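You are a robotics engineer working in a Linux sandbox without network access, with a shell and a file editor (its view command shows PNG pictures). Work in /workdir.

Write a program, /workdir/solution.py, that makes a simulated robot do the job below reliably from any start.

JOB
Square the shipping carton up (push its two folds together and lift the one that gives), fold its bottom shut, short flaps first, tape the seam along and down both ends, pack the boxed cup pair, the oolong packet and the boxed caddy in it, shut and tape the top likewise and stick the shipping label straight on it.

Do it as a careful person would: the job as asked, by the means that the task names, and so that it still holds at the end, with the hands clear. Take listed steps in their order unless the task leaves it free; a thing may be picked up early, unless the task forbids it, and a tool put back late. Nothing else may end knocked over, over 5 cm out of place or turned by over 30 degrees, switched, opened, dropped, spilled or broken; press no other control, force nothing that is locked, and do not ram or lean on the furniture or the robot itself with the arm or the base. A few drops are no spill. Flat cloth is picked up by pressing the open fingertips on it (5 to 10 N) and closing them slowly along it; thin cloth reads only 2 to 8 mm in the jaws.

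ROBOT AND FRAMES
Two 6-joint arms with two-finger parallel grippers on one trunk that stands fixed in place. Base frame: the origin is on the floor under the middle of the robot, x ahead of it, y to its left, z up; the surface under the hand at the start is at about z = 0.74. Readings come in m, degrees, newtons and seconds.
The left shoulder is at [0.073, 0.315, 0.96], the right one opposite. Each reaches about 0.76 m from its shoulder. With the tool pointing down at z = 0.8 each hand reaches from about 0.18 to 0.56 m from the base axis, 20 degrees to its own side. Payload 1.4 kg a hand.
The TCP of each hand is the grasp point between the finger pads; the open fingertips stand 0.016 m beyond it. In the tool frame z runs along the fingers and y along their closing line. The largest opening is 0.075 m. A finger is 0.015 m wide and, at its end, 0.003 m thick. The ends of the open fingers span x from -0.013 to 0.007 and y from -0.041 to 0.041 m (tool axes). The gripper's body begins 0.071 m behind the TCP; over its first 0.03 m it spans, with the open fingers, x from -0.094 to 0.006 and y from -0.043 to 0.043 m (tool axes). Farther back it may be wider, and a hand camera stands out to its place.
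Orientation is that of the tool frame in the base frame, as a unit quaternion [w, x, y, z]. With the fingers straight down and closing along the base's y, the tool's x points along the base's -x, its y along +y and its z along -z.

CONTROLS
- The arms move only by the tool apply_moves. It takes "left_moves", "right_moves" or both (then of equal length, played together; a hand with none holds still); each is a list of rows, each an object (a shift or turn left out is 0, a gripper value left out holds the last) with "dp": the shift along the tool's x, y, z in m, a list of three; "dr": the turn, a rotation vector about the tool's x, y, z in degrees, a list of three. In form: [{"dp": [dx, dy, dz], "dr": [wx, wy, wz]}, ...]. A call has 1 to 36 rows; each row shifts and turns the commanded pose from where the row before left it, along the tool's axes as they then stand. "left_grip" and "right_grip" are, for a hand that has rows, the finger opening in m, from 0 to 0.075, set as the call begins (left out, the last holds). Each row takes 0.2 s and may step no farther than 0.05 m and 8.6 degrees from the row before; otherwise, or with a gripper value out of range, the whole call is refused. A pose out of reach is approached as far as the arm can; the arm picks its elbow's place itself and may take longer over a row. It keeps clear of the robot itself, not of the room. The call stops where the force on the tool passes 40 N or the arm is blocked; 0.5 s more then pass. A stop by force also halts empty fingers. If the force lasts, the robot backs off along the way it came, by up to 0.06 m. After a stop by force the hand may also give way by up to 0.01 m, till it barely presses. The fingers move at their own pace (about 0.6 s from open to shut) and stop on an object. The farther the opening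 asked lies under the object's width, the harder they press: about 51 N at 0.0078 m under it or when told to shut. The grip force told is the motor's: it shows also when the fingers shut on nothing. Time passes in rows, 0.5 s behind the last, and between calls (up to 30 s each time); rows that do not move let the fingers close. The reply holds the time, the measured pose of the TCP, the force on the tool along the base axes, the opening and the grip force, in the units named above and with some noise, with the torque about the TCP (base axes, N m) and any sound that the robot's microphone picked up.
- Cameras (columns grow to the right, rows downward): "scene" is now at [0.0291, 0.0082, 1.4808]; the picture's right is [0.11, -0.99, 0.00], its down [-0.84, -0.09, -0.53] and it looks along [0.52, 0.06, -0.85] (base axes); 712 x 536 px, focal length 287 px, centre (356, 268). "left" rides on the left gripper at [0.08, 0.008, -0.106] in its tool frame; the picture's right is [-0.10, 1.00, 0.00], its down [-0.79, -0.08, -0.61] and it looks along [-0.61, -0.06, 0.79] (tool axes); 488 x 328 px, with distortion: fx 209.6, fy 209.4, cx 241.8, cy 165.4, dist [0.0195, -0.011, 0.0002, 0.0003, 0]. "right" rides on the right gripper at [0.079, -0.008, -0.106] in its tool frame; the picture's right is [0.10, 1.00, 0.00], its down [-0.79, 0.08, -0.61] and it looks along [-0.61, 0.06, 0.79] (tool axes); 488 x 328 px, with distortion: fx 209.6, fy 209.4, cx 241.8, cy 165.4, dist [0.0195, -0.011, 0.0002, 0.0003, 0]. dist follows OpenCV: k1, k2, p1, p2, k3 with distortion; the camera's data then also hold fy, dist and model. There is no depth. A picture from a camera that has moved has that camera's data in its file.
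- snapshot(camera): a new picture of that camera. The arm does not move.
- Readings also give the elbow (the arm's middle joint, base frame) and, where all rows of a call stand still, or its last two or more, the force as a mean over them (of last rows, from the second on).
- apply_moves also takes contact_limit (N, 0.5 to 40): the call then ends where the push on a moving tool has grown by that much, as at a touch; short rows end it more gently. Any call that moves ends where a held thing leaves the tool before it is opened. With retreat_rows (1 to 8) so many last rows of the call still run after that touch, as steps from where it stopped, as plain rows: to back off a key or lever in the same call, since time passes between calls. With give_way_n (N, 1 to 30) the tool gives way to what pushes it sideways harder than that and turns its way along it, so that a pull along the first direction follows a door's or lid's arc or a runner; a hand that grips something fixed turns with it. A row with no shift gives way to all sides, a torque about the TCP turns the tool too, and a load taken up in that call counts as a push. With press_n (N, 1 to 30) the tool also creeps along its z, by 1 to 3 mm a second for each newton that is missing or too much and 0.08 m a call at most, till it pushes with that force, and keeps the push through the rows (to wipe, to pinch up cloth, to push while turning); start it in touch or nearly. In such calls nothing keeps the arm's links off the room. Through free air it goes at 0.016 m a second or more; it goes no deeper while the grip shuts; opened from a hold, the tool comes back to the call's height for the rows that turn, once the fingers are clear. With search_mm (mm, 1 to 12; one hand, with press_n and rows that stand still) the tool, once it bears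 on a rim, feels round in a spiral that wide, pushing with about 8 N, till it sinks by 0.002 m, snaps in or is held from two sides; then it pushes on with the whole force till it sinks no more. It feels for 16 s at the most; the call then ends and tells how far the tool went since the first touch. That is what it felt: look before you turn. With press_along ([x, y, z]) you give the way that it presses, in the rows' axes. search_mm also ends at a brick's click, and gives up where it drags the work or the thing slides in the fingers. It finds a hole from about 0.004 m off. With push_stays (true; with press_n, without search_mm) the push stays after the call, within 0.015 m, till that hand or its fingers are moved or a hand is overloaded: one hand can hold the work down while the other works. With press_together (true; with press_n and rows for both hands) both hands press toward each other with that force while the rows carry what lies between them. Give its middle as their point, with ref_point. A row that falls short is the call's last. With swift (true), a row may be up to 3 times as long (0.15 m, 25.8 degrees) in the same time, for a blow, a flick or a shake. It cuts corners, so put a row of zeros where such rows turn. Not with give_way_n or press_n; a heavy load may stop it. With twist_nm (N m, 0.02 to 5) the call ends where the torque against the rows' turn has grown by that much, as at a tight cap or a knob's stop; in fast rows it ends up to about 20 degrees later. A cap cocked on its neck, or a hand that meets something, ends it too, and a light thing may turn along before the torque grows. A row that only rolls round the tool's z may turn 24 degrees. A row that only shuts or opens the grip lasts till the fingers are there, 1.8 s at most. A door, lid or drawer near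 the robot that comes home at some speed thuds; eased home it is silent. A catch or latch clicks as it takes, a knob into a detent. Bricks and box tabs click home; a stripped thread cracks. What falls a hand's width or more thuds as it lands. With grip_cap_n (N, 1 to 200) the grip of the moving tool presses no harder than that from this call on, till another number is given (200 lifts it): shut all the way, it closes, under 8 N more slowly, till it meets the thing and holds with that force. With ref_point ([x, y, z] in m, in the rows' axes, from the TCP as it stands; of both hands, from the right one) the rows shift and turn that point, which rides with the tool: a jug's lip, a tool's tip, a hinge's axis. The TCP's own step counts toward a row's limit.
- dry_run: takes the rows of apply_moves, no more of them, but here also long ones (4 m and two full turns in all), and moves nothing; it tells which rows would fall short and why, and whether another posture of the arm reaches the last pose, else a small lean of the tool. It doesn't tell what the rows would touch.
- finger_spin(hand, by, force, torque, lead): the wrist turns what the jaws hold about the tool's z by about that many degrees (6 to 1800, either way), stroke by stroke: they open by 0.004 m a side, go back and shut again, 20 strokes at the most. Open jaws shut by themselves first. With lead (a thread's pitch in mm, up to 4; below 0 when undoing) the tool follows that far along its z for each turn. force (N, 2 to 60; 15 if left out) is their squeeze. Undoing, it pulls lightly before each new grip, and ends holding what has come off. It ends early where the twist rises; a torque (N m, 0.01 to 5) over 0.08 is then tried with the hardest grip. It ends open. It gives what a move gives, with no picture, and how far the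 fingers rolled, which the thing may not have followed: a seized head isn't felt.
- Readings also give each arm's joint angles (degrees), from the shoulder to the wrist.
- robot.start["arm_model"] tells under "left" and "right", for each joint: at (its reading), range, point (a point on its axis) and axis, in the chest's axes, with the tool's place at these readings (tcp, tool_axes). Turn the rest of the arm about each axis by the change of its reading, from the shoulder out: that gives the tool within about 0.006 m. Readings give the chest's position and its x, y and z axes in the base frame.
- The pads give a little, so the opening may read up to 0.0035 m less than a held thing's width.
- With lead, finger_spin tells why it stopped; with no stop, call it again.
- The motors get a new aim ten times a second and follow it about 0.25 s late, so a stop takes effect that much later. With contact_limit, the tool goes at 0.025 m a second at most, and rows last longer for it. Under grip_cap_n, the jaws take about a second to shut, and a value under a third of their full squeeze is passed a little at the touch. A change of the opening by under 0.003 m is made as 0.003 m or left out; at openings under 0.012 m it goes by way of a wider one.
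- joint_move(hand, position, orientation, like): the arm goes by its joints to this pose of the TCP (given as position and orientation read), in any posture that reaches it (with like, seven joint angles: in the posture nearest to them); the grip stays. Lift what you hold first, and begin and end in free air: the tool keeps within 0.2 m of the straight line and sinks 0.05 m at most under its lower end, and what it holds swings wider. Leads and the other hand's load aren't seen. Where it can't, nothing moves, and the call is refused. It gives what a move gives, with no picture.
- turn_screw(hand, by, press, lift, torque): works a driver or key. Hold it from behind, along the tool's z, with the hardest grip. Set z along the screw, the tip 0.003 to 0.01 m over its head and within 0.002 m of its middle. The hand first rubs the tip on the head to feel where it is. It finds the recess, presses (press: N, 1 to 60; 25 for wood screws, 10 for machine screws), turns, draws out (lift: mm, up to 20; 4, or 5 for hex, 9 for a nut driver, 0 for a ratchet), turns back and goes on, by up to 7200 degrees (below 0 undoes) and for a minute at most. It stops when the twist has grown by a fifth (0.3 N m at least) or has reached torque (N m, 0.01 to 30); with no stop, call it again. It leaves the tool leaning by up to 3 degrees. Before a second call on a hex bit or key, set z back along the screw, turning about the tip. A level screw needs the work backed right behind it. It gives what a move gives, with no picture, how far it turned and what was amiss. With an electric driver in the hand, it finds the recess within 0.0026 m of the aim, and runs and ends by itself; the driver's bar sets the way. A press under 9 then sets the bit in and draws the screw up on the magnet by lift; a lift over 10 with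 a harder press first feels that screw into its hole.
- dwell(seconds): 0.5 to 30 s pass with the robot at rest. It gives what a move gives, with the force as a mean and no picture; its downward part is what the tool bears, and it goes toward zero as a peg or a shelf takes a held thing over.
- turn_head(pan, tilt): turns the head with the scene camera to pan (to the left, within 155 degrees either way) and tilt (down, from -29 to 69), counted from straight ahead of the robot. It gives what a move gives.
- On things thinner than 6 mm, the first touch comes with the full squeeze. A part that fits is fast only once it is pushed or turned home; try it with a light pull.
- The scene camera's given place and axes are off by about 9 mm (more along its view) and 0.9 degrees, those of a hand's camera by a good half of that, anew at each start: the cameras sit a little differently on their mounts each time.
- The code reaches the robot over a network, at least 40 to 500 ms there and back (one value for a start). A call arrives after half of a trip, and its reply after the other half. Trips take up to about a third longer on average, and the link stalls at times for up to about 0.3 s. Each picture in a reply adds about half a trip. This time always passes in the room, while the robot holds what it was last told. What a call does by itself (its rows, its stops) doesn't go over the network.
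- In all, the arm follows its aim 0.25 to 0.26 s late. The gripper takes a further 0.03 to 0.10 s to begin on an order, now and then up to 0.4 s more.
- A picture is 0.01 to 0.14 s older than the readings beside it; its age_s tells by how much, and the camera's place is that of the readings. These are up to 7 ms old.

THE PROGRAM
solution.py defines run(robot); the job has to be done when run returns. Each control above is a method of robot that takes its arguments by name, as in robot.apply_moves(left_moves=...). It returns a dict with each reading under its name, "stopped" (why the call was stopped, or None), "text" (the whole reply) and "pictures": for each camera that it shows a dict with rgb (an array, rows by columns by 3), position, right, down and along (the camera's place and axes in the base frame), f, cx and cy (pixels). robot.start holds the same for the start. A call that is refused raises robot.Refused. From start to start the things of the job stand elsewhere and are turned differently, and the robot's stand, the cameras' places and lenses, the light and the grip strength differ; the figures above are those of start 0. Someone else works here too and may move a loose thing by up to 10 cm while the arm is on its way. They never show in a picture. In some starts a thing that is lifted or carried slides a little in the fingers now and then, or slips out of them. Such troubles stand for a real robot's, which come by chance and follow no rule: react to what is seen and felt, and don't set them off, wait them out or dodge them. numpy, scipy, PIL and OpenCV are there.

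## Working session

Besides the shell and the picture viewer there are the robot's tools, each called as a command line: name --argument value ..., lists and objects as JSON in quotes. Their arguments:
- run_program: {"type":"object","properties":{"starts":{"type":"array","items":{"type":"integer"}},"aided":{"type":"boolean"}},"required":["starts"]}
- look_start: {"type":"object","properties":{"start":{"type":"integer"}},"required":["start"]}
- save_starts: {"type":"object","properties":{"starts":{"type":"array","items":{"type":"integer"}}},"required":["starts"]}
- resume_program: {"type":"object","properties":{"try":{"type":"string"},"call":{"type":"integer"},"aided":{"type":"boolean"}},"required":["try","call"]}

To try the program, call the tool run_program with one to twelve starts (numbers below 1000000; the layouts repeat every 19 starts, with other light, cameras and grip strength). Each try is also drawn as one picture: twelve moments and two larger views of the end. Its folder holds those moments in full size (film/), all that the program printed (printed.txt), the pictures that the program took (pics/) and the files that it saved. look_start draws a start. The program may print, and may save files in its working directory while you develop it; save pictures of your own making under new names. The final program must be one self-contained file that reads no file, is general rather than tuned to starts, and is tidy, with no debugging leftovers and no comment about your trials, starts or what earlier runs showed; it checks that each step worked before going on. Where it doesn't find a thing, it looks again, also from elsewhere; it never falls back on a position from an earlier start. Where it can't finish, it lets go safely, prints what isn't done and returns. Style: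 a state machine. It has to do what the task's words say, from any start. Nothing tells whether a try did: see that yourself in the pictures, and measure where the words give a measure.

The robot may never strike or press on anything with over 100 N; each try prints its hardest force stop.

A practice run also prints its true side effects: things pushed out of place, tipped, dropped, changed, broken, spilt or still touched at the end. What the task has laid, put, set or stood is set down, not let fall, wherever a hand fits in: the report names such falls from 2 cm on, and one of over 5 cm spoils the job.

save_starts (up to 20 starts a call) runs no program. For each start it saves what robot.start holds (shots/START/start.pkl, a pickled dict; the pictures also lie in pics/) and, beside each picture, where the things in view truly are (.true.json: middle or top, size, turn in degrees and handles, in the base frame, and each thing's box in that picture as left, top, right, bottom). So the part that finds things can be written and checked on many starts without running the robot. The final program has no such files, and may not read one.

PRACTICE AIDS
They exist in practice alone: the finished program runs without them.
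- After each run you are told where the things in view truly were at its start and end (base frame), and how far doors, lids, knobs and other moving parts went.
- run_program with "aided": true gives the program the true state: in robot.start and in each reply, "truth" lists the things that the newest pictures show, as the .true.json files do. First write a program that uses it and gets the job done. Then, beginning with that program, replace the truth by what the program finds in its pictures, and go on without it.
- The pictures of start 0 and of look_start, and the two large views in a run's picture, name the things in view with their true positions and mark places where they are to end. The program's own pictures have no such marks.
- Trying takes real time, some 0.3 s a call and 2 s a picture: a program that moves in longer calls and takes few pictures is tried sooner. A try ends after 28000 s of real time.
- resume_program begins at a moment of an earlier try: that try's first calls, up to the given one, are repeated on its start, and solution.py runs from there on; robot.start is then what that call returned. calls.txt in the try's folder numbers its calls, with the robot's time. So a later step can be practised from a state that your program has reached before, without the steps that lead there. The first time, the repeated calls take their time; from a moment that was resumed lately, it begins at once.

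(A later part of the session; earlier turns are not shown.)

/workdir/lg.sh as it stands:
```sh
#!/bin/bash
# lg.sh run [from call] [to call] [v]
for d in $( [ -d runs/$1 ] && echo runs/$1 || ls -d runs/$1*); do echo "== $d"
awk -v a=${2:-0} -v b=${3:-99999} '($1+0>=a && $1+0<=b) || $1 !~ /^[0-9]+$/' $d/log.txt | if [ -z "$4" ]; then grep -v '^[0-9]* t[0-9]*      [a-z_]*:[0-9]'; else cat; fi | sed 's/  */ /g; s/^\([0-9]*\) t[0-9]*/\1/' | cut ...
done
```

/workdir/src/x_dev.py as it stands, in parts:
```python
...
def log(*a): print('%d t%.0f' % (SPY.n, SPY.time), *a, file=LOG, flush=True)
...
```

run_program --starts '[0,3,5,6,9,12,13]' --aided true

```text
start 0: the program ran to its end; ended at 1734 s after 946 calls; force stops 0; side effects: none; picture: runs/071_start0/film.png
truly, at the start (base frame, m): shipping carton middle [0.422, 0.078, 0.742], turned -93.0 degrees; boxed cup pair middle [0.329, 0.247, 0.759], turned 157.0 degrees; shipping carton inside top [0.38, 0.08, 0.813], turned -93.0 degrees; oolong packet middle [0.51, 0.299, 0.757], turned -54.0 degrees; boxed caddy middle [0.57, 0.409, 0.76], turned 164.0 degrees; shipping carton back bottom flap middle [0.331, -0.058, 0.751], turned to 0.0 degrees (shut 90.0, open 0.0); infuser basket middle [0.335, 0.6, 0.758], turned 90.0 degrees; crank handle middle [0.335, 0.679, 0.77], turned 90.0 degrees; millstone lid middle [0.345, 0.51, 0.752], turned 90.0 degrees; shipping carton back wall middle [0.415, -0.062, 0.751], turned to 178.0 degrees (shut 90.0, open 0.0); parts holder middle [0.335, 0.725, 0.757], turned -90.0 degrees; shipping carton front bottom flap middle [0.338, 0.082, 0.742], turned to 0.0 degrees (shut 90.0, open 0.0); shipping carton left bottom flap middle [0.343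, 0.112, 0.748], turned to 0.0 degrees (shut 90.0, open 0.0); millstone bowl middle [0.475, 0.524, 0.771], turned -30.0 degrees; shipping carton left wall middle [0.423, 0.108, 0.748], turned to 2.0 degrees (shut 90.0, open 0.0); shipping carton back top flap middle [0.499, -0.066, 0.751], turned to 0.0 degrees (shut 90.0, open 0.0)
truly, at the end (base frame, m): shipping carton middle [0.519, -0.069, 0.79], turned -85.0 degrees; shipping label middle [0.416, -0.077, 0.84], turned 5.0 degrees; tasting cup middle [0.24, -0.5, 0.754], turned 90.0 degrees; tasting cup middle [0.32, -0.5, 0.754], turned 90.0 degrees; tasting cup middle [0.24, -0.58, 0.754], turned 90.0 degrees; millstone lid middle [0.345, 0.51, 0.752], turned 90.0 degrees; tasting cup middle [0.32, -0.58, 0.754], turned 90.0 degrees; tasting cup middle [0.4, -0.5, 0.754], turned 90.0 degrees; infuser basket middle [0.335, 0.6, 0.758], turned 90.0 degrees; red tape gun middle [0.427, -0.277, 0.769], turned 5.0 degrees; tasting cup middle [0.4, -0.58, 0.754], turned 90.0 degrees; millstone bowl middle [0.475, 0.524, 0.771], turned -30.0 degrees; shipping carton right wall middle [0.456, -0.176, 0.79], turned to 89.8 degrees (shut 90.0, open 0.0); little teapot middle [0.489, -0.544, 0.765], turned -82.0 degrees; shipping carton right top flap middle [0.453, -0.141, 0.834], turned to 89.8 degrees (shut 90.0, open 0.0); shipping carton back top flap middle [0.412, -0.078, 0.838], turned to 90.1 degrees (shut 90.0, open 0.0)
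truly, parts that move: shipping carton back bottom flap turns from 90 (shut) to 0 (open) degrees: 0 at the start, -0.2 to 90.4 on the way, 90 at the end; shipping carton back wall turns from 90 (shut) to 0 (open) degrees: 178 at the start, 45 to 178 on the way, 90.2 at the end; shipping carton front bottom flap turns from 90 (shut) to 0 (open) degrees: 0 at the start, 0 to 90.3 on the way, 90 at the end; shipping carton left bottom flap turns from 90 (shut) to 0 (open) degrees: 0 at the start, 0 to 105.9 on the way, 89.7 at the end; shipping carton left wall turns from 90 (shut) to 0 (open) degrees: 2 at the start, 2 to 135 on the way, 89.8 at the end; shipping carton back top flap turns from 90 (shut) to 0 (open) degrees: 0 at the start, -0.5 to 90.3 on the way, 90.1 at the end; shipping carton left top flap turns from 90 (shut) to 0 (open) degrees: 0 at the start, 0 to 101.4 on the way, 89.8 at the end; shipping carton front top flap turns from 90 (shut) to 0 (open) degrees: 0 at the start, -5.9 to 90.3 on the way, 90.1 at the end
squaring the carton: the boxed cup pair is not in the hand
packing: the boxed caddy is not in the hand
packing: the boxed caddy is not where it was
the carton is packed, taped and labelled

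start 3: the program ran to its end; ended at 1493 s after 706 calls; force stops 6, the hardest at 46 N; side effects: pc gun is still touched; picture: runs/071_start3/film.png
truly, at the start (base frame, m): shipping carton middle [0.331, 0.196, 0.742], turned -63.0 degrees; boxed cup pair middle [0.276, 0.435, 0.759], turned -117.0 degrees; shipping carton inside top [0.294, 0.177, 0.813], turned -63.0 degrees; oolong packet middle [0.476, 0.343, 0.757], turned 88.0 degrees; boxed caddy middle [0.454, 0.524, 0.76], turned -99.0 degrees; shipping carton back bottom flap middle [0.319, 0.033, 0.751], turned to 0.0 degrees (shut 90.0, open 0.0); infuser basket middle [0.285, 0.7, 0.758], turned 90.0 degrees; millstone lid middle [0.295, 0.61, 0.752], turned 90.0 degrees; shipping carton back wall middle [0.394, 0.071, 0.751], turned to 178.0 degrees (shut 90.0, open 0.0); shipping carton front bottom flap middle [0.256, 0.158, 0.742], turned to 0.0 degrees (shut 90.0, open 0.0); crank handle middle [0.285, 0.779, 0.77], turned 90.0 degrees; shipping carton left bottom flap middle [0.246, 0.187, 0.748], turned to 0.0 degrees (shut 90.0, open 0.0); shipping carton left wall middle [0.318, 0.223, 0.748], turned to 2.0 degrees (shut 90.0, open 0.0); millstone bowl middle [0.425, 0.624, 0.771], turned -30.0 degrees; red tape gun middle [0.379, -0.154, 0.769], turned -2.0 degrees; shipping carton back top flap middle [0.469, 0.108, 0.751], turned to 0.0 degrees (shut 90.0, open 0.0)
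truly, at the end (base frame, m): shipping carton middle [0.39, -0.071, 0.859], turned -35.0 degrees; boxed cup pair middle [0.548, 0.503, 0.759], turned 91.0 degrees; oolong packet middle [0.472, 0.426, 0.757], turned 90.0 degrees; boxed caddy middle [0.454, 0.524, 0.76], turned -99.0 degrees; shipping label middle [0.583, -0.198, 0.815], turned -95.0 degrees; red tape gun middle [0.372, -0.173, 0.799], turned -35.0 degrees; shipping carton front top flap middle [0.39, -0.072, 0.775], turned to -1.3 degrees (shut 90.0, open 0.0); shipping carton front bottom flap middle [0.406, -0.048, 0.929], turned to 51.5 degrees (shut 90.0, open 0.0); shipping carton left top flap middle [0.348, 0.046, 0.779], turned to 0.9 degrees (shut 90.0, open 0.0); shipping carton left wall middle [0.348, 0.046, 0.859], turned to 89.9 degrees (shut 90.0, open 0.0); shipping carton right top flap middle [0.515, -0.07, 0.779], turned to 0.7 degrees (shut 90.0, open 0.0); shipping carton left bottom flap middle [0.377, 0.026, 0.905], turned to 86.9 degrees (shut 90.0, open 0.0); shipping carton right bottom flap middle [0.486, -0.05, 0.905], turned to 86.9 degrees (shut 90.0, open 0.0); tasting cup middle [0.35, -0.4, 0.754], turned 90.0 degrees; tasting cup middle [0.27, -0.4, 0.754], turned 90.0 degrees; shipping carton back top flap middle [0.472, 0.046, 0.775], turned to 1.6 degrees (shut 90.0, open 0.0)
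truly, parts that move: shipping carton back bottom flap turns from 90 (shut) to 0 (open) degrees: 0 at the start, -0.1 to 90.3 on the way, 51.6 at the end; shipping carton back wall turns from 90 (shut) to 0 (open) degrees: 178 at the start, 45 to 178 on the way, 90.1 at the end; shipping carton front bottom flap turns from 90 (shut) to 0 (open) degrees: 0 at the start, -0.2 to 90.3 on the way, 51.5 at the end; shipping carton left bottom flap turns from 90 (shut) to 0 (open) degrees: 0 at the start, 0 to 105.7 on the way, 86.9 at the end; shipping carton left wall turns from 90 (shut) to 0 (open) degrees: 2 at the start, 2 to 135 on the way, 89.9 at the end; shipping carton back top flap turns from 90 (shut) to 0 (open) degrees: 0 at the start, -0.3 to 11.1 on the way, 1.6 at the end; shipping carton left top flap turns from 90 (shut) to 0 (open) degrees: 0 at the start, 0 to 3.1 on the way, 0.9 at the end; shipping carton front top flap turns from 90 (shut) to 0 (open) degrees: 0 at the start, -5.7 to 3.7 on the way, -1.3 at the end
squaring the carton: the boxed cup pair is not where it was
squaring the carton: the boxed cup pair is not in the hand
squaring the carton: the fingertips have missed the folds
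squaring the carton: the fingertips have missed the folds
taping the bottom: there is no free way for the arm

start 5: the program ran to its end; ended at 1119 s after 629 calls; force stops 0; side effects: none; picture: runs/071_start5/film.png
truly, at the start (base frame, m): shipping carton middle [0.485, 0.125, 0.742], turned -90.0 degrees; boxed cup pair middle [0.399, 0.315, 0.759], turned -71.0 degrees; shipping carton inside top [0.443, 0.125, 0.813], turned -90.0 degrees; oolong packet middle [0.572, 0.315, 0.757], turned -108.0 degrees; boxed caddy middle [0.662, 0.374, 0.76], turned 99.0 degrees; shipping label middle [0.678, -0.285, 0.815], turned -90.0 degrees; shipping carton back bottom flap middle [0.401, -0.015, 0.751], turned to 0.0 degrees (shut 90.0, open 0.0); shipping carton left bottom flap middle [0.405, 0.155, 0.748], turned to 0.0 degrees (shut 90.0, open 0.0); shipping carton front bottom flap middle [0.401, 0.125, 0.742], turned to 0.0 degrees (shut 90.0, open 0.0); shipping carton left wall middle [0.485, 0.155, 0.748], turned to 2.0 degrees (shut 90.0, open 0.0); shipping carton back wall middle [0.485, -0.015, 0.751], turned to 178.0 degrees (shut 90.0, open 0.0); shipping carton left top flap middle [0.565, 0.155, 0.748], turned to 0.0 degrees (shut 90.0, open 0.0); millstone lid middle [0.395, 0.56, 0.752], turned 90.0 degrees; red tape gun middle [0.479, -0.24, 0.769], turned 0.0 degrees; shipping carton front top flap middle [0.569, 0.125, 0.742], turned to 0.0 degrees (shut 90.0, open 0.0); shipping carton back top flap middle [0.569, -0.015, 0.751], turned to 0.0 degrees (shut 90.0, open 0.0)
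truly, at the end (base frame, m): shipping carton middle [0.505, 0.121, 0.79], turned -85.0 degrees; boxed cup pair middle [0.429, 0.156, 0.766], turned -85.0 degrees; oolong packet middle [0.43, 0.158, 0.802], turned -85.0 degrees; boxed caddy middle [0.439, 0.051, 0.767], turned -84.0 degrees; shipping carton left top flap middle [0.424, 0.211, 0.87], turned to 7.6 degrees (shut 90.0, open 0.0); shipping carton right top flap middle [0.443, 0.016, 0.87], turned to 4.8 degrees (shut 90.0, open 0.0); shipping carton left wall middle [0.423, 0.216, 0.79], turned to 89.9 degrees (shut 90.0, open 0.0); shipping carton right wall middle [0.443, 0.013, 0.79], turned to 89.9 degrees (shut 90.0, open 0.0); shipping carton back top flap middle [0.362, 0.107, 0.874], turned to 0.2 degrees (shut 90.0, open 0.0); shipping carton front top flap middle [0.504, 0.121, 0.874], turned to 0.8 degrees (shut 90.0, open 0.0); shipping carton back wall middle [0.362, 0.107, 0.79], turned to 90.1 degrees (shut 90.0, open 0.0); shipping carton right bottom flap middle [0.44, 0.048, 0.745], turned to 89.7 degrees (shut 90.0, open 0.0); shipping carton front bottom flap middle [0.469, 0.118, 0.742], turned to 90.0 degrees (shut 90.0, open 0.0); red tape gun middle [0.424, -0.239, 0.769], turned -41.0 degrees; millstone lid middle [0.395, 0.56, 0.752], turned 90.0 degrees; carton leaflet middle [0.725, 0.105, 0.886], turned -90.0 degrees
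truly, parts that move: shipping carton back bottom flap turns from 90 (shut) to 0 (open) degrees: 0 at the start, 0 to 90.3 on the way, 90 at the end; shipping carton left bottom flap turns from 90 (shut) to 0 (open) degrees: 0 at the start, 0 to 106.1 on the way, 89.7 at the end; shipping carton front bottom flap turns from 90 (shut) to 0 (open) degrees: 0 at the start, 0 to 90.4 on the way, 90 at the end; shipping carton left wall turns from 90 (shut) to 0 (open) degrees: 2 at the start, 2 to 135 on the way, 89.9 at the end; shipping carton back wall turns from 90 (shut) to 0 (open) degrees: 178 at the start, 45 to 178 on the way, 90.1 at the end; shipping carton left top flap turns from 90 (shut) to 0 (open) degrees: 0 at the start, 0 to 22.1 on the way, 7.6 at the end; shipping carton front top flap turns from 90 (shut) to 0 (open) degrees: 0 at the start, -5.4 to 4.5 on the way, 0.8 at the end; shipping carton back top flap turns from 90 (shut) to 0 (open) degrees: 0 at the start, 0 to 9.2 on the way, 0.2 at the end
squaring the carton: there is no room to set the oolong packet down
taping the bottom: the arm was stopped on its way: stopped in row 26 (right hand): the arm was blocked; the commanded pose is now the measured one
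folding the top: the short flaps have jammed
folding the top: the short flaps have jammed

start 6: the program ran to its end; ended at 710 s after 385 calls; force stops 0; side effects: none; picture: runs/071_start6/film.png
truly, at the start (base frame, m): shipping carton middle [0.329, -0.032, 0.742], turned -94.0 degrees; boxed cup pair middle [0.3, 0.202, 0.759], turned -160.0 degrees; shipping carton inside top [0.287, -0.029, 0.813], turned -94.0 degrees; oolong packet middle [0.421, 0.125, 0.757], turned 171.0 degrees; boxed caddy middle [0.463, 0.236, 0.76], turned 9.0 degrees; shipping label middle [0.581, -0.43, 0.815], turned -91.0 degrees; shipping carton back wall middle [0.318, -0.172, 0.751], turned to 178.0 degrees (shut 90.0, open 0.0); shipping carton back top flap middle [0.402, -0.178, 0.751], turned to 0.0 degrees (shut 90.0, open 0.0); infuser basket middle [0.285, 0.5, 0.758], turned 90.0 degrees; shipping carton back bottom flap middle [0.235, -0.165, 0.751], turned to 0.0 degrees (shut 90.0, open 0.0); crank handle middle [0.285, 0.579, 0.77], turned 90.0 degrees; millstone lid middle [0.295, 0.41, 0.752], turned 90.0 degrees; millstone bowl middle [0.425, 0.424, 0.771], turned -30.0 degrees; shipping carton front top flap middle [0.413, -0.039, 0.742], turned to 0.0 degrees (shut 90.0, open 0.0); shipping carton left wall middle [0.332, -0.002, 0.748], turned to 2.0 degrees (shut 90.0, open 0.0); parts holder middle [0.285, 0.625, 0.757], turned -90.0 degrees
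truly, at the end (base frame, m): shipping carton middle [0.253, -0.074, 0.859], turned -23.0 degrees; boxed cup pair middle [0.402, 0.321, 0.759], turned 180.0 degrees; shipping carton inside top [0.281, -0.008, 0.901], turned -23.0 degrees; boxed caddy middle [0.427, 0.223, 0.76], turned -1.0 degrees; shipping label middle [0.581, -0.43, 0.816], turned -91.0 degrees; shipping carton front bottom flap middle [0.253, -0.073, 0.943], turned to 0.6 degrees (shut 90.0, open 0.0); shipping carton right bottom flap middle [0.396, -0.063, 0.939], turned to 0.6 degrees (shut 90.0, open 0.0); shipping carton back bottom flap middle [0.353, 0.029, 0.943], turned to 0.0 degrees (shut 90.0, open 0.0); shipping carton left bottom flap middle [0.21, 0.019, 0.939], turned to -0.0 degrees (shut 90.0, open 0.0); shipping carton right wall middle [0.396, -0.063, 0.859], turned to 68.5 degrees (shut 90.0, open 0.0); shipping carton back wall middle [0.353, 0.029, 0.859], turned to 111.5 degrees (shut 90.0, open 0.0); shipping carton left wall middle [0.21, 0.019, 0.859], turned to 68.5 degrees (shut 90.0, open 0.0); shipping carton front top flap middle [0.253, -0.074, 0.775], turned to -0.2 degrees (shut 90.0, open 0.0); shipping carton right top flap middle [0.396, -0.063, 0.779], turned to -0.0 degrees (shut 90.0, open 0.0); shipping carton back top flap middle [0.353, 0.029, 0.775], turned to 0.3 degrees (shut 90.0, open 0.0); shipping carton left top flap middle [0.21, 0.018, 0.779], turned to 1.0 degrees (shut 90.0, open 0.0)
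truly, parts that move: shipping carton back wall turns from 90 (shut) to 0 (open) degrees: 178 at the start, 45 to 178 on the way, 111.5 at the end; shipping carton back top flap turns from 90 (shut) to 0 (open) degrees: 0 at the start, 0 to 0.3 on the way, 0.3 at the end; shipping carton back bottom flap turns from 90 (shut) to 0 (open) degrees: 0 at the start, 0 to 0 on the way, 0 at the end; shipping carton front top flap turns from 90 (shut) to 0 (open) degrees: 0 at the start, -0.2 to 0.2 on the way, -0.2 at the end; shipping carton left wall turns from 90 (shut) to 0 (open) degrees: 2 at the start, 2 to 135 on the way, 68.5 at the end; shipping carton left top flap turns from 90 (shut) to 0 (open) degrees: 0 at the start, 0 to 1.5 on the way, 1 at the end; shipping carton left bottom flap turns from 90 (shut) to 0 (open) degrees: 0 at the start, 0 to 0 on the way, -0 at the end; shipping carton front bottom flap turns from 90 (shut) to 0 (open) degrees: 0 at the start, 0 to 0.7 on the way, 0.6 at the end
folding the bottom: the carton is not where it was
folding the bottom: the carton is not where it was
folding the bottom: the carton is not where it was
folding the bottom: the carton is not where it was
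folding the bottom: the carton is not where it was
folding the bottom: the carton is not where it was
folding the bottom: the carton is not where it was
folding the bottom: the carton is not where it was
folding the bottom: the carton is not where it was
folding the bottom: the carton is not where it was
folding the bottom: the carton is not where it was

start 9: the program ran to its end; ended at 1629 s after 919 calls; force stops 0; side effects: none; picture: runs/071_start9/film.png
truly, at the start (base frame, m): shipping carton middle [0.416, -0.018, 0.742], turned -82.0 degrees; boxed cup pair middle [0.382, 0.282, 0.759], turned 160.0 degrees; shipping carton inside top [0.374, -0.023, 0.813], turned -82.0 degrees; oolong packet middle [0.361, 0.173, 0.757], turned 26.0 degrees; boxed caddy middle [0.504, 0.284, 0.76], turned -13.0 degrees; shipping label middle [0.631, -0.425, 0.815], turned -91.0 degrees; shipping carton back bottom flap middle [0.352, -0.168, 0.751], turned to 0.0 degrees (shut 90.0, open 0.0); infuser basket middle [0.335, 0.5, 0.758], turned 90.0 degrees; shipping carton back wall middle [0.435, -0.156, 0.751], turned to 178.0 degrees (shut 90.0, open 0.0); shipping carton front bottom flap middle [0.333, -0.029, 0.742], turned to 0.0 degrees (shut 90.0, open 0.0); crank handle middle [0.335, 0.579, 0.77], turned 90.0 degrees; millstone lid middle [0.345, 0.41, 0.752], turned 90.0 degrees; shipping carton left bottom flap middle [0.333, 0.001, 0.748], turned to 0.0 degrees (shut 90.0, open 0.0); shipping carton left wall middle [0.412, 0.012, 0.748], turned to 2.0 degrees (shut 90.0, open 0.0); parts holder middle [0.335, 0.625, 0.757], turned -90.0 degrees; shipping carton back top flap middle [0.518, -0.145, 0.751], turned to 0.0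 degrees (shut 90.0, open 0.0)
truly, at the end (base frame, m): shipping label middle [0.631, -0.425, 0.815], turned -91.0 degrees; red tape gun middle [0.343, -0.363, 0.769], turned -71.0 degrees; label feeder middle [0.664, -0.426, 0.777], turned -91.0 degrees; tasting cup middle [0.4, -0.6, 0.754], turned 90.0 degrees; shipping carton right top flap middle [0.411, -0.19, 0.834], turned to 89.9 degrees (shut 90.0, open 0.0); little teapot middle [0.489, -0.644, 0.765], turned -82.0 degrees; millstone lid middle [0.346, 0.415, 0.752], turned 90.0 degrees; infuser basket middle [0.335, 0.5, 0.758], turned 90.0 degrees; tasting cup middle [0.32, -0.6, 0.754], turned 90.0 degrees; crank handle middle [0.335, 0.579, 0.77], turned 90.0 degrees; shipping carton front top flap middle [0.442, -0.121, 0.838], turned to 90.2 degrees (shut 90.0, open 0.0); tasting cup middle [0.4, -0.68, 0.754], turned 90.0 degrees; shipping carton back top flap middle [0.369, -0.127, 0.838], turned to 90.1 degrees (shut 90.0, open 0.0); millstone bowl middle [0.475, 0.426, 0.771], turned -26.0 degrees; parts holder middle [0.335, 0.625, 0.757], turned -90.0 degrees; shipping carton back wall middle [0.334, -0.13, 0.79], turned to 90.1 degrees (shut 90.0, open 0.0)
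truly, parts that move: shipping carton back bottom flap turns from 90 (shut) to 0 (open) degrees: 0 at the start, -1.9 to 90.4 on the way, 90 at the end; shipping carton back wall turns from 90 (shut) to 0 (open) degrees: 178 at the start, 45 to 178 on the way, 90.1 at the end; shipping carton front bottom flap turns from 90 (shut) to 0 (open) degrees: 0 at the start, -1.9 to 90.3 on the way, 90 at the end; shipping carton left bottom flap turns from 90 (shut) to 0 (open) degrees: 0 at the start, 0 to 106.3 on the way, 89.7 at the end; shipping carton left wall turns from 90 (shut) to 0 (open) degrees: 2 at the start, 2 to 135 on the way, 89.9 at the end; shipping carton back top flap turns from 90 (shut) to 0 (open) degrees: 0 at the start, 0 to 90.4 on the way, 90.1 at the end; shipping carton left top flap turns from 90 (shut) to 0 (open) degrees: 0 at the start, 0 to 101.3 on the way, 89.9 at the end; shipping carton front top flap turns from 90 (shut) to 0 (open) degrees: 0 at the start, -5.4 to 90.3 on the way, 90.2 at the end
squaring the carton: the oolong packet is not where it was
taping the bottom: tape is missing on the seam and the left end and the right end
packing: the boxed caddy is not in the hand
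taping the top: the arm was stopped on its way: stopped in row 25 (right hand): the arm was blocked; the commanded pose is now the measured one
labelling: the label has stayed on the feeder

start 12: the program ran to its end; ended at 223 s after 112 calls; force stops 0; side effects: none; picture: runs/071_start12/film.png
truly, at the start (base frame, m): boxed cup pair middle [0.235, 0.18, 0.759], turned -90.0 degrees; shipping carton inside top [0.293, -0.025, 0.813], turned -90.0 degrees; oolong packet middle [0.317, 0.211, 0.757], turned 65.0 degrees; boxed caddy middle [0.458, 0.201, 0.76], turned -139.0 degrees; shipping label middle [0.528, -0.435, 0.815], turned -90.0 degrees; shipping carton back wall middle [0.335, -0.165, 0.751], turned to 178.0 degrees (shut 90.0, open 0.0); crank handle middle [0.235, 0.579, 0.77], turned 90.0 degrees; shipping carton back top flap middle [0.419, -0.165, 0.751], turned to 0.0 degrees (shut 90.0, open 0.0); infuser basket middle [0.235, 0.5, 0.758], turned 90.0 degrees; millstone bowl middle [0.375, 0.424, 0.771], turned -30.0 degrees; brewer base middle [0.365, 0.605, 0.749], turned -90.0 degrees; shipping carton back bottom flap middle [0.251, -0.165, 0.751], turned to 0.0 degrees (shut 90.0, open 0.0); parts holder middle [0.235, 0.625, 0.757], turned -90.0 degrees; millstone lid middle [0.245, 0.41, 0.752], turned 90.0 degrees; lid knob middle [0.465, 0.56, 0.75], turned 90.0 degrees; brewer cup middle [0.465, 0.48, 0.754], turned 90.0 degrees
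truly, at the end (base frame, m): shipping carton middle [0.335, -0.025, 0.742], turned -90.0 degrees; boxed cup pair middle [0.235, 0.18, 0.759], turned -90.0 degrees; shipping carton inside top [0.293, -0.025, 0.814], turned -90.0 degrees; oolong packet middle [0.317, 0.211, 0.757], turned 65.0 degrees; boxed caddy middle [0.458, 0.201, 0.76], turned -139.0 degrees; shipping label middle [0.528, -0.435, 0.815], turned -90.0 degrees; millstone lid middle [0.245, 0.41, 0.752], turned 90.0 degrees; infuser basket middle [0.235, 0.5, 0.758], turned 90.0 degrees; millstone bowl middle [0.375, 0.424, 0.771], turned -30.0 degrees; crank handle middle [0.235, 0.579, 0.77], turned 90.0 degrees; red tape gun middle [0.368, -0.333, 0.769], turned -50.0 degrees; tasting cup middle [0.22, -0.6, 0.754], turned 90.0 degrees; tasting cup middle [0.14, -0.6, 0.754], turned 90.0 degrees; tasting cup middle [0.3, -0.6, 0.754], turned 90.0 degrees; shipping carton right bottom flap middle [0.255, -0.195, 0.744], turned to -0.0 degrees (shut 90.0, open 0.0); parts holder middle [0.235, 0.625, 0.757], turned -90.0 degrees
truly, parts that move: shipping carton back wall turns from 90 (shut) to 0 (open) degrees: 178 at the start, 178 to 178 on the way, 178 at the end; shipping carton back top flap turns from 90 (shut) to 0 (open) degrees: 0 at the start, 0 to 0 on the way, 0 at the end; shipping carton back bottom flap turns from 90 (shut) to 0 (open) degrees: 0 at the start, 0 to 0.1 on the way, 0.1 at the end; shipping carton left top flap turns from 90 (shut) to 0 (open) degrees: 0 at the start, 0 to 0 on the way, 0 at the end; shipping carton front top flap turns from 90 (shut) to 0 (open) degrees: 0 at the start, 0 to 0 on the way, -0 at the end; shipping carton left wall turns from 90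 (shut) to 0 (open) degrees: 2 at the start, 2 to 2 on the way, 2 at the end; shipping carton left bottom flap turns from 90 (shut) to 0 (open) degrees: 0 at the start, 0 to 0 on the way, 0 at the end; shipping carton front bottom flap turns from 90 (shut) to 0 (open) degrees: 0 at the start, 0 to 0 on the way, 0 at the end
squaring the carton: there is no room to set the boxed cup pair down
squaring the carton: there is no room to take the boxed cup pair
squaring the carton: there is no room to take the boxed cup pair
squaring the carton: there is no room to set the boxed cup pair down

start 13: the program ran to its end; ended at 292 s after 153 calls; force stops 0; side effects: pc gun is still touched; picture: runs/071_start13/film.png
truly, at the start (base frame, m): shipping carton middle [0.314, 0.033, 0.742], turned -90.0 degrees; boxed cup pair middle [0.307, 0.403, 0.759], turned -68.0 degrees; shipping carton inside top [0.272, 0.033, 0.813], turned -90.0 degrees; oolong packet middle [0.216, 0.206, 0.757], turned -74.0 degrees; boxed caddy middle [0.419, 0.283, 0.76], turned 53.0 degrees; shipping label middle [0.537, -0.267, 0.815], turned -90.0 degrees; shipping carton front bottom flap middle [0.23, 0.033, 0.742], turned to 0.0 degrees (shut 90.0, open 0.0); shipping carton left bottom flap middle [0.234, 0.063, 0.748], turned to 0.0 degrees (shut 90.0, open 0.0); shipping carton back bottom flap middle [0.23, -0.107, 0.751], turned to 0.0 degrees (shut 90.0, open 0.0); shipping carton left wall middle [0.314, 0.063, 0.748], turned to 2.0 degrees (shut 90.0, open 0.0); shipping carton back wall middle [0.313, -0.107, 0.751], turned to 178.0 degrees (shut 90.0, open 0.0); shipping carton front top flap middle [0.398, 0.033, 0.742], turned to 0.0 degrees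 (shut 90.0, open 0.0); shipping carton left top flap middle [0.394, 0.063, 0.748], turned to 0.0 degrees (shut 90.0, open 0.0); shipping carton back top flap middle [0.397, -0.107, 0.751], turned to 0.0 degrees (shut 90.0, open 0.0); millstone bowl middle [0.375, 0.524, 0.771], turned -30.0 degrees; millstone lid middle [0.245, 0.51, 0.752], turned 90.0 degrees
truly, at the end (base frame, m): boxed cup pair middle [0.307, 0.403, 0.759], turned -68.0 degrees; shipping carton inside top [0.272, 0.033, 0.813], turned -90.0 degrees; oolong packet middle [0.216, 0.206, 0.757], turned -74.0 degrees; boxed caddy middle [0.419, 0.283, 0.76], turned 53.0 degrees; shipping label middle [0.537, -0.267, 0.815], turned -90.0 degrees; red tape gun middle [0.328, -0.279, 0.791], turned 2.0 degrees; shipping carton right bottom flap middle [0.233, -0.137, 0.744], turned to -0.0 degrees (shut 90.0, open 0.0); shipping carton right wall middle [0.313, -0.137, 0.744], turned to 2.0 degrees (shut 90.0, open 0.0); shipping carton back bottom flap middle [0.23, -0.107, 0.751], turned to 0.0 degrees (shut 90.0, open 0.0); tasting cup middle [0.22, -0.5, 0.754], turned 90.0 degrees; shipping carton back wall middle [0.313, -0.107, 0.751], turned to 178.0 degrees (shut 90.0, open 0.0); tasting cup middle [0.3, -0.5, 0.754], turned 90.0 degrees; shipping carton back top flap middle [0.397, -0.107, 0.751], turned to 0.0 degrees (shut 90.0, open 0.0); millstone lid middle [0.245, 0.51, 0.752], turned 90.0 degrees; tasting cup middle [0.3, -0.58, 0.754], turned 90.0 degrees; little teapot middle [0.389, -0.544, 0.765], turned -82.0 degrees
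truly, parts that move: shipping carton front bottom flap turns from 90 (shut) to 0 (open) degrees: 0 at the start, 0 to 0 on the way, 0 at the end; shipping carton left bottom flap turns from 90 (shut) to 0 (open) degrees: 0 at the start, 0 to 0 on the way, 0 at the end; shipping carton back bottom flap turns from 90 (shut) to 0 (open) degrees: 0 at the start, 0 to 0 on the way, 0 at the end; shipping carton left wall turns from 90 (shut) to 0 (open) degrees: 2 at the start, 2 to 2 on the way, 2 at the end; shipping carton back wall turns from 90 (shut) to 0 (open) degrees: 178 at the start, 178 to 178 on the way, 178 at the end; shipping carton front top flap turns from 90 (shut) to 0 (open) degrees: 0 at the start, 0 to 0 on the way, 0 at the end; shipping carton left top flap turns from 90 (shut) to 0 (open) degrees: 0 at the start, 0 to 0 on the way, 0 at the end; shipping carton back top flap turns from 90 (shut) to 0 (open) degrees: 0 at the start, 0 to 0 on the way, 0 at the end
squaring the carton: there is no free way for the arm
squaring the carton: there is no free way for the arm
squaring the carton: there is no free way for the arm
squaring the carton: there is no free way for the arm
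```

```bash
cd /workdir; cat > ctx.sh <<'EOF'
#!/bin/bash
# ctx.sh run pattern before [after] : log lines round a pattern
grep -B${3:-8} -A${4:-0} "$2" runs/$1/log.txt | grep -v 'CHECK' | sed 's/  */ /g; s/^\([0-9]*\) t[0-9]*/\1/; s/\([a-z_]\):[0-9]*/\1/g' | cut -c1-200
EOF
chmod +x ctx.sh; ./ctx.sh 071_start0 SETBACK 7 3
```

```text
87 take/carry 
88 take/carry 
89 take/carry l[335 246 811] e[1 1 1] [0 -0 -0] F[-0 0 -3] w54
91 hold take/carry m0.97 n88 w54 [0 0 -2] [0 -1 -0] boxed cup pair at [333 245 790] 156 | err [-1 0 -1] yaw -0 tilt 0
92 >> put/carry stopped in row 9 (left hand): the held thing left the tool; the commanded pose is now the measured one
93 put/carry l[289 448 808] e[-2 -1 -2] [0 0 0] F[1 -1 0] w0
94 check_hold/put 
94 SETBACK square the boxed cup pair is not in the hand
95 back_off 
96 back_off l[291 451 871] e[0 2 1] [0 -0 -0] F[0 -1 -1] w20
97 back_off 
--
580 take/pack_good 
581 take/pack_good l[546 448 809] e[-0 -1 -6] [-0 1 -0] F[0 -0 -2] w54
583 hold take/pack_good m0.96 n55 w54 [-2 -0 -1] [-0 -1 0] boxed caddy at [545 449 788] 89 | err [3 1 -1] yaw 0 tilt 1
584 >> pack_good/pack heard thud
584 >> pack_good/pack stopped in row 19 (left hand): the held thing left the tool; the commanded pose is now the measured one
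585 pack_good/pack l[362 101 968] e[-5 -1 2] [-0 1 -1] F[1 0 1] w0
586 check_hold/pack_good 
586 SETBACK pack the boxed caddy is not in the hand
587 back_off 
588 back_off 
589 back_off r[208 -402 1036] e[-1 -1 -3] [0 1 0] F[-2 1 -2] w0
--
612 look_round/carry 
613 see look_round/carry m0.94 n126 moved [-4 -4 0] carton at [491 -129 790] -21 [91 90 84 86 84 -1 5 0 1] | err [-5 -5 0] true [? ? ? ? ? ? -0 ? ?] tilt 90
613 MISS look_round/carry m0.00 n24 moved [0 0 0] boxed caddy at [361 98 760] -111 | err [-242 -259 0] yaw 14 tilt 0
614 found boxed caddy at [603 357 760] 52 | err [1 0 0] yaw -2 tilt 0
615 approach/take l[549 346 801] e[10 -1 -23] [-0 -1 -0] F[1 0 -1] w75
617 MISS approach/take m0.00 n49 moved [0 0 0] boxed caddy at [603 357 760] 52 | err [1 0 0] yaw -2 tilt 0
617 SETBACK pack the boxed caddy is not where it was
618 back_off 
619 back_off 
620 back_off r[210 -403 1037] e[1 -3 -3] [0 1 -0] F[-2 1 -2] w0
```

```bash
cd /workdir; ./lg.sh 071_start0 94 104; ./lg.sh 071_start0 586 660 | grep -v CHECK | cut -c1-170
```

```text
== runs/071_start0
94 SETBACK square the boxed cup pair is not in the hand
100 CHECK square 0 stage_gun:1890/square
102 see look_round:1614/stage_gun m0.95 n176 moved [0 -0 0] carton at [423 6 746] -3 [2 0 0 0 0 0 0 0 0] | err [-1 -0 -0] true [? ? ? ? ? ? ? ? ?] tilt 0
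102 MISS look_round:1614/stage_gun m0.00 n37 moved [0 0 0] boxed cup pair at [288 449 759] 90 | err [-8 116 0] yaw 33 tilt 0
103 found boxed cup pair at [294 332 759] 147 | err [-1 -1 0] yaw 0 tilt 0
104 CHECK square 0 prepare:1753/square
== runs/071_start0
586 SETBACK pack the boxed caddy is not in the hand
593 see look_round:1614/prepare m1.00 n128 moved [0 0 0] carton at [389 159 790] -21 [89 90 84 86 84 1 1 2 1] | err [-2 -2 0] yaw -0.4 true [90 ? ? ? ? 1 ? 1 ?] tilt 90
593 slide to [495 -125 0] -21
597 see approach:1621/slide m0.92 n344 moved [1 1 0] carton at [390 160 790] -20 [90 90 84 86 84 3 5 2 1] | err [-1 -1 0] yaw -0.0 true [90 90 90 ? 90 1 -0 1 1] tilt 90
613 see look_round:1614/carry m0.94 n126 moved [-4 -4 0] carton at [491 -129 790] -21 [91 90 84 86 84 -1 5 0 1] | err [-5 -5 0] true [? ? ? ? ? ? -0 ? ?] tilt 90
613 MISS look_round:1614/carry m0.00 n24 moved [0 0 0] boxed caddy at [361 98 760] -111 | err [-242 -259 0] yaw 14 tilt 0
614 found boxed caddy at [603 357 760] 52 | err [1 0 0] yaw -2 tilt 0
617 MISS approach:1621/take m0.00 n49 moved [0 0 0] boxed caddy at [603 357 760] 52 | err [1 0 0] yaw -2 tilt 0
617 SETBACK pack the boxed caddy is not where it was
624 see look_round:1614/prepare m0.95 n124 moved [-0 -1 0] carton at [491 -130 790] -21 [91 90 84 86 84 -2 5 -1 0] | err [-5 -6 0] true [? ? ? ? ? ? -0 ? ?] tilt 90
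624 slide to [390 85 0] -10
628 see approach:1621/slide m0.84 n287 moved [3 5 0] carton at [494 -125 790] -20 [91 90 84 86 84 6 11 2 1] | err [-1 0 0] yaw 0.7 true [90 90 90 ? ? 1 -0 1 1] tilt 90
642 see look_round:1614/prepare m0.99 n155 moved [-1 -2 0] carton at [389 83 790] -10 [90 90 84 86 84 1 9 2 1] | err [-3 -2 0] yaw 0.3 true [? ? ? ? ? 1 ? 1 ?] tilt 90
642 READY packing [389 83 0] -10 ease 0.3
645 see approach:1621/take m1.00 n84 moved [-1 -0 0] boxed caddy at [602 357 760] 54 | err [-1 -0 0] yaw -1 tilt 0
653 hold take:1665/carry m0.99 n86 w54 [-2 2 1] [0 -0 1] boxed caddy at [598 355 786] 54 | err [-1 0 -0] yaw 0 tilt 1
656 hold put:1671/carry m0.97 n78 w54 [0 -0 0] [0 1 -0] boxed caddy at [332 397 786] -180 | err [-1 -1 0] yaw 0 tilt 2
```

```bash
cd /workdir; grep '>>' runs/071_start3/log.txt | cut -c1-170; ./ctx.sh 071_start3 'SETBACK.*missed' 7 0; tail -12 runs/071_start3/log.txt | cut -c1-220
```

```text
178 t397   >> take:1664/carry stopped in row 4 (left hand): the held thing left the tool; the commanded pose is now the measured one
293 t616   >> meet_folds:1951/pop_open stopped in row 6 (right hand): the force on the tool passed its limit at 44 N (the readings are from after the stop); the commanded
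295 t626   >> meet_folds:1952/pop_open stopped in row 17 (right hand): the arm was blocked (hand on something outside); the commanded pose is now the measured one
296 t629   >> meet_folds:1951/pop_open stopped in row 10 (right hand): the force on the tool passed its limit at 46 N (the readings are from after the stop); the commande
298 t638   >> meet_folds:1952/pop_open stopped in row 5 (right hand): the arm was blocked (hand on something outside); the commanded pose is now the measured one
299 t641   >> meet_folds:1951/pop_open stopped in row 10 (right hand): the force on the tool passed its limit at 44 N (the readings are from after the stop); the commande
301 t650   >> meet_folds:1952/pop_open stopped in row 9 (right hand): the arm was blocked (hand on something outside); the commanded pose is now the measured one
303 t662   >> meet_folds:1958/pop_open stopped in row 13 (right hand): the arm was blocked (hand on something outside); the commanded pose is now the measured one
304 t665   >> meet_folds:1959/pop_open stopped in row 10 (right hand): the arm was blocked (hand on something outside); the commanded pose is now the measured one
472 t990   >> meet_folds:1951/pop_open stopped in row 3 (right hand): the force on the tool passed its limit at 46 N (the readings are from after the stop); the commanded
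474 t1001   >> meet_folds:1952/pop_open stopped in row 12 (right hand): the force on the tool passed its limit at 40 N (the readings are from after the stop); the command
476 t1014   >> meet_folds:1958/pop_open the right forearm leant on something, up to 9 N
476 t1014   >> meet_folds:1958/pop_open stopped in row 21 (right hand): the arm was blocked (forearm on something outside); the commanded pose is now the measured one
477 t1017   >> meet_folds:1959/pop_open the right forearm leant on something, up to 14 N
477 t1017   >> meet_folds:1959/pop_open stopped in row 12 (right hand): the arm was blocked (forearm on something outside); the commanded pose is now the measured one
493 t1048   >> take:1661/carry stopped in row 1 (right hand): the force on the tool passed its limit at 40 N (the readings are from after the stop); the commanded pose is
701 t1485   >> take:1658/tape_seam the right forearm leant on something, up to 7 N
702 t1487   >> take:1660/tape_seam the right forearm leant on something, up to 10 N
299 meet_folds/pop_open r[449 -117 802] e[0 0 0] [0 0 0] F[-2 0 5] w2
301 >> meet_folds/pop_open stopped in row 9 (right hand): the arm was blocked (hand on something outside); the commanded pose is now the measured one
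301 meet_folds/pop_open r[450 -114 804] e[0 0 0] [0 0 0] F[-1 -1 4] w2
303 >> meet_folds/pop_open stopped in row 13 (right hand): the arm was blocked (hand on something outside); the commanded pose is now the measured one
303 meet_folds/pop_open r[451 -112 808] e[0 0 0] [0 0 0] F[0 0 4] w2
304 >> meet_folds/pop_open stopped in row 10 (right hand): the arm was blocked (hand on something outside); the commanded pose is now the measured one
304 meet_folds/pop_open l[335 247 752] e[0 0 0] [0 0 0] F[-1 2 2] w0 r[449 -109 809] e[0 0 0] [0 0 0] F[2 1 5] w2
304 SETBACK square the fingertips have missed the folds
--
474 meet_folds/pop_open r[373 -76 811] e[0 0 0] [0 0 0] F[0 -2 5] w0
476 >> meet_folds/pop_open the right forearm leant on something, up to 9 N
476 >> meet_folds/pop_open stopped in row 21 (right hand): the arm was blocked (forearm on something outside); the commanded pose is now the measured one
476 meet_folds/pop_open r[379 -73 817] e[0 0 0] [0 0 0] F[1 1 2] w0
477 >> meet_folds/pop_open the right forearm leant on something, up to 14 N
477 >> meet_folds/pop_open stopped in row 12 (right hand): the arm was blocked (forearm on something outside); the commanded pose is now the measured one
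477 meet_folds/pop_open l[320 289 752] e[0 0 0] [0 0 0] F[-1 1 2] w0 r[381 -71 818] e[0 0 0] [0 0 0] F[0 1 5] w0
477 SETBACK square the fingertips have missed the folds
698 t1478 see approach:1621/take m0.81 n145 moved [-1 6 0] tape gun at [454 -287 769] -35 | err [-1 5 0] [-1 4 0] yaw 1 tilt 0
699 t1482      approach:1623/take 
700 t1483      approach:1624/take 
701 t1485   >> take:1658/tape_seam the right forearm leant on something, up to 7 N
701 t1485      take:1658/tape_seam r[321 -135 772] e[9 10 9] [2 -3 -0] F[-1 -1 2] w50
702 t1487   >> take:1660/tape_seam the right forearm leant on something, up to 10 N
702 t1487      take:1660/tape_seam 
703 t1489      take:1661/tape_seam 
704 t1491      take:1664/tape_seam r[308 -150 788] e[-4 -4 -5] [-2 1 0] F[-1 1 -5] w22
706 t1491 hold take:1665/tape_seam m0.66 n102 w22 [-0 -2 -2] [-0 -0 -0] tape gun at [451 -291 799] -36 | err [-1 5 -1] [-0 7 -2] yaw -1 tilt 2
706 t1491 SETBACK tape_bottom there is no free way for the arm
706 t1491 END
```

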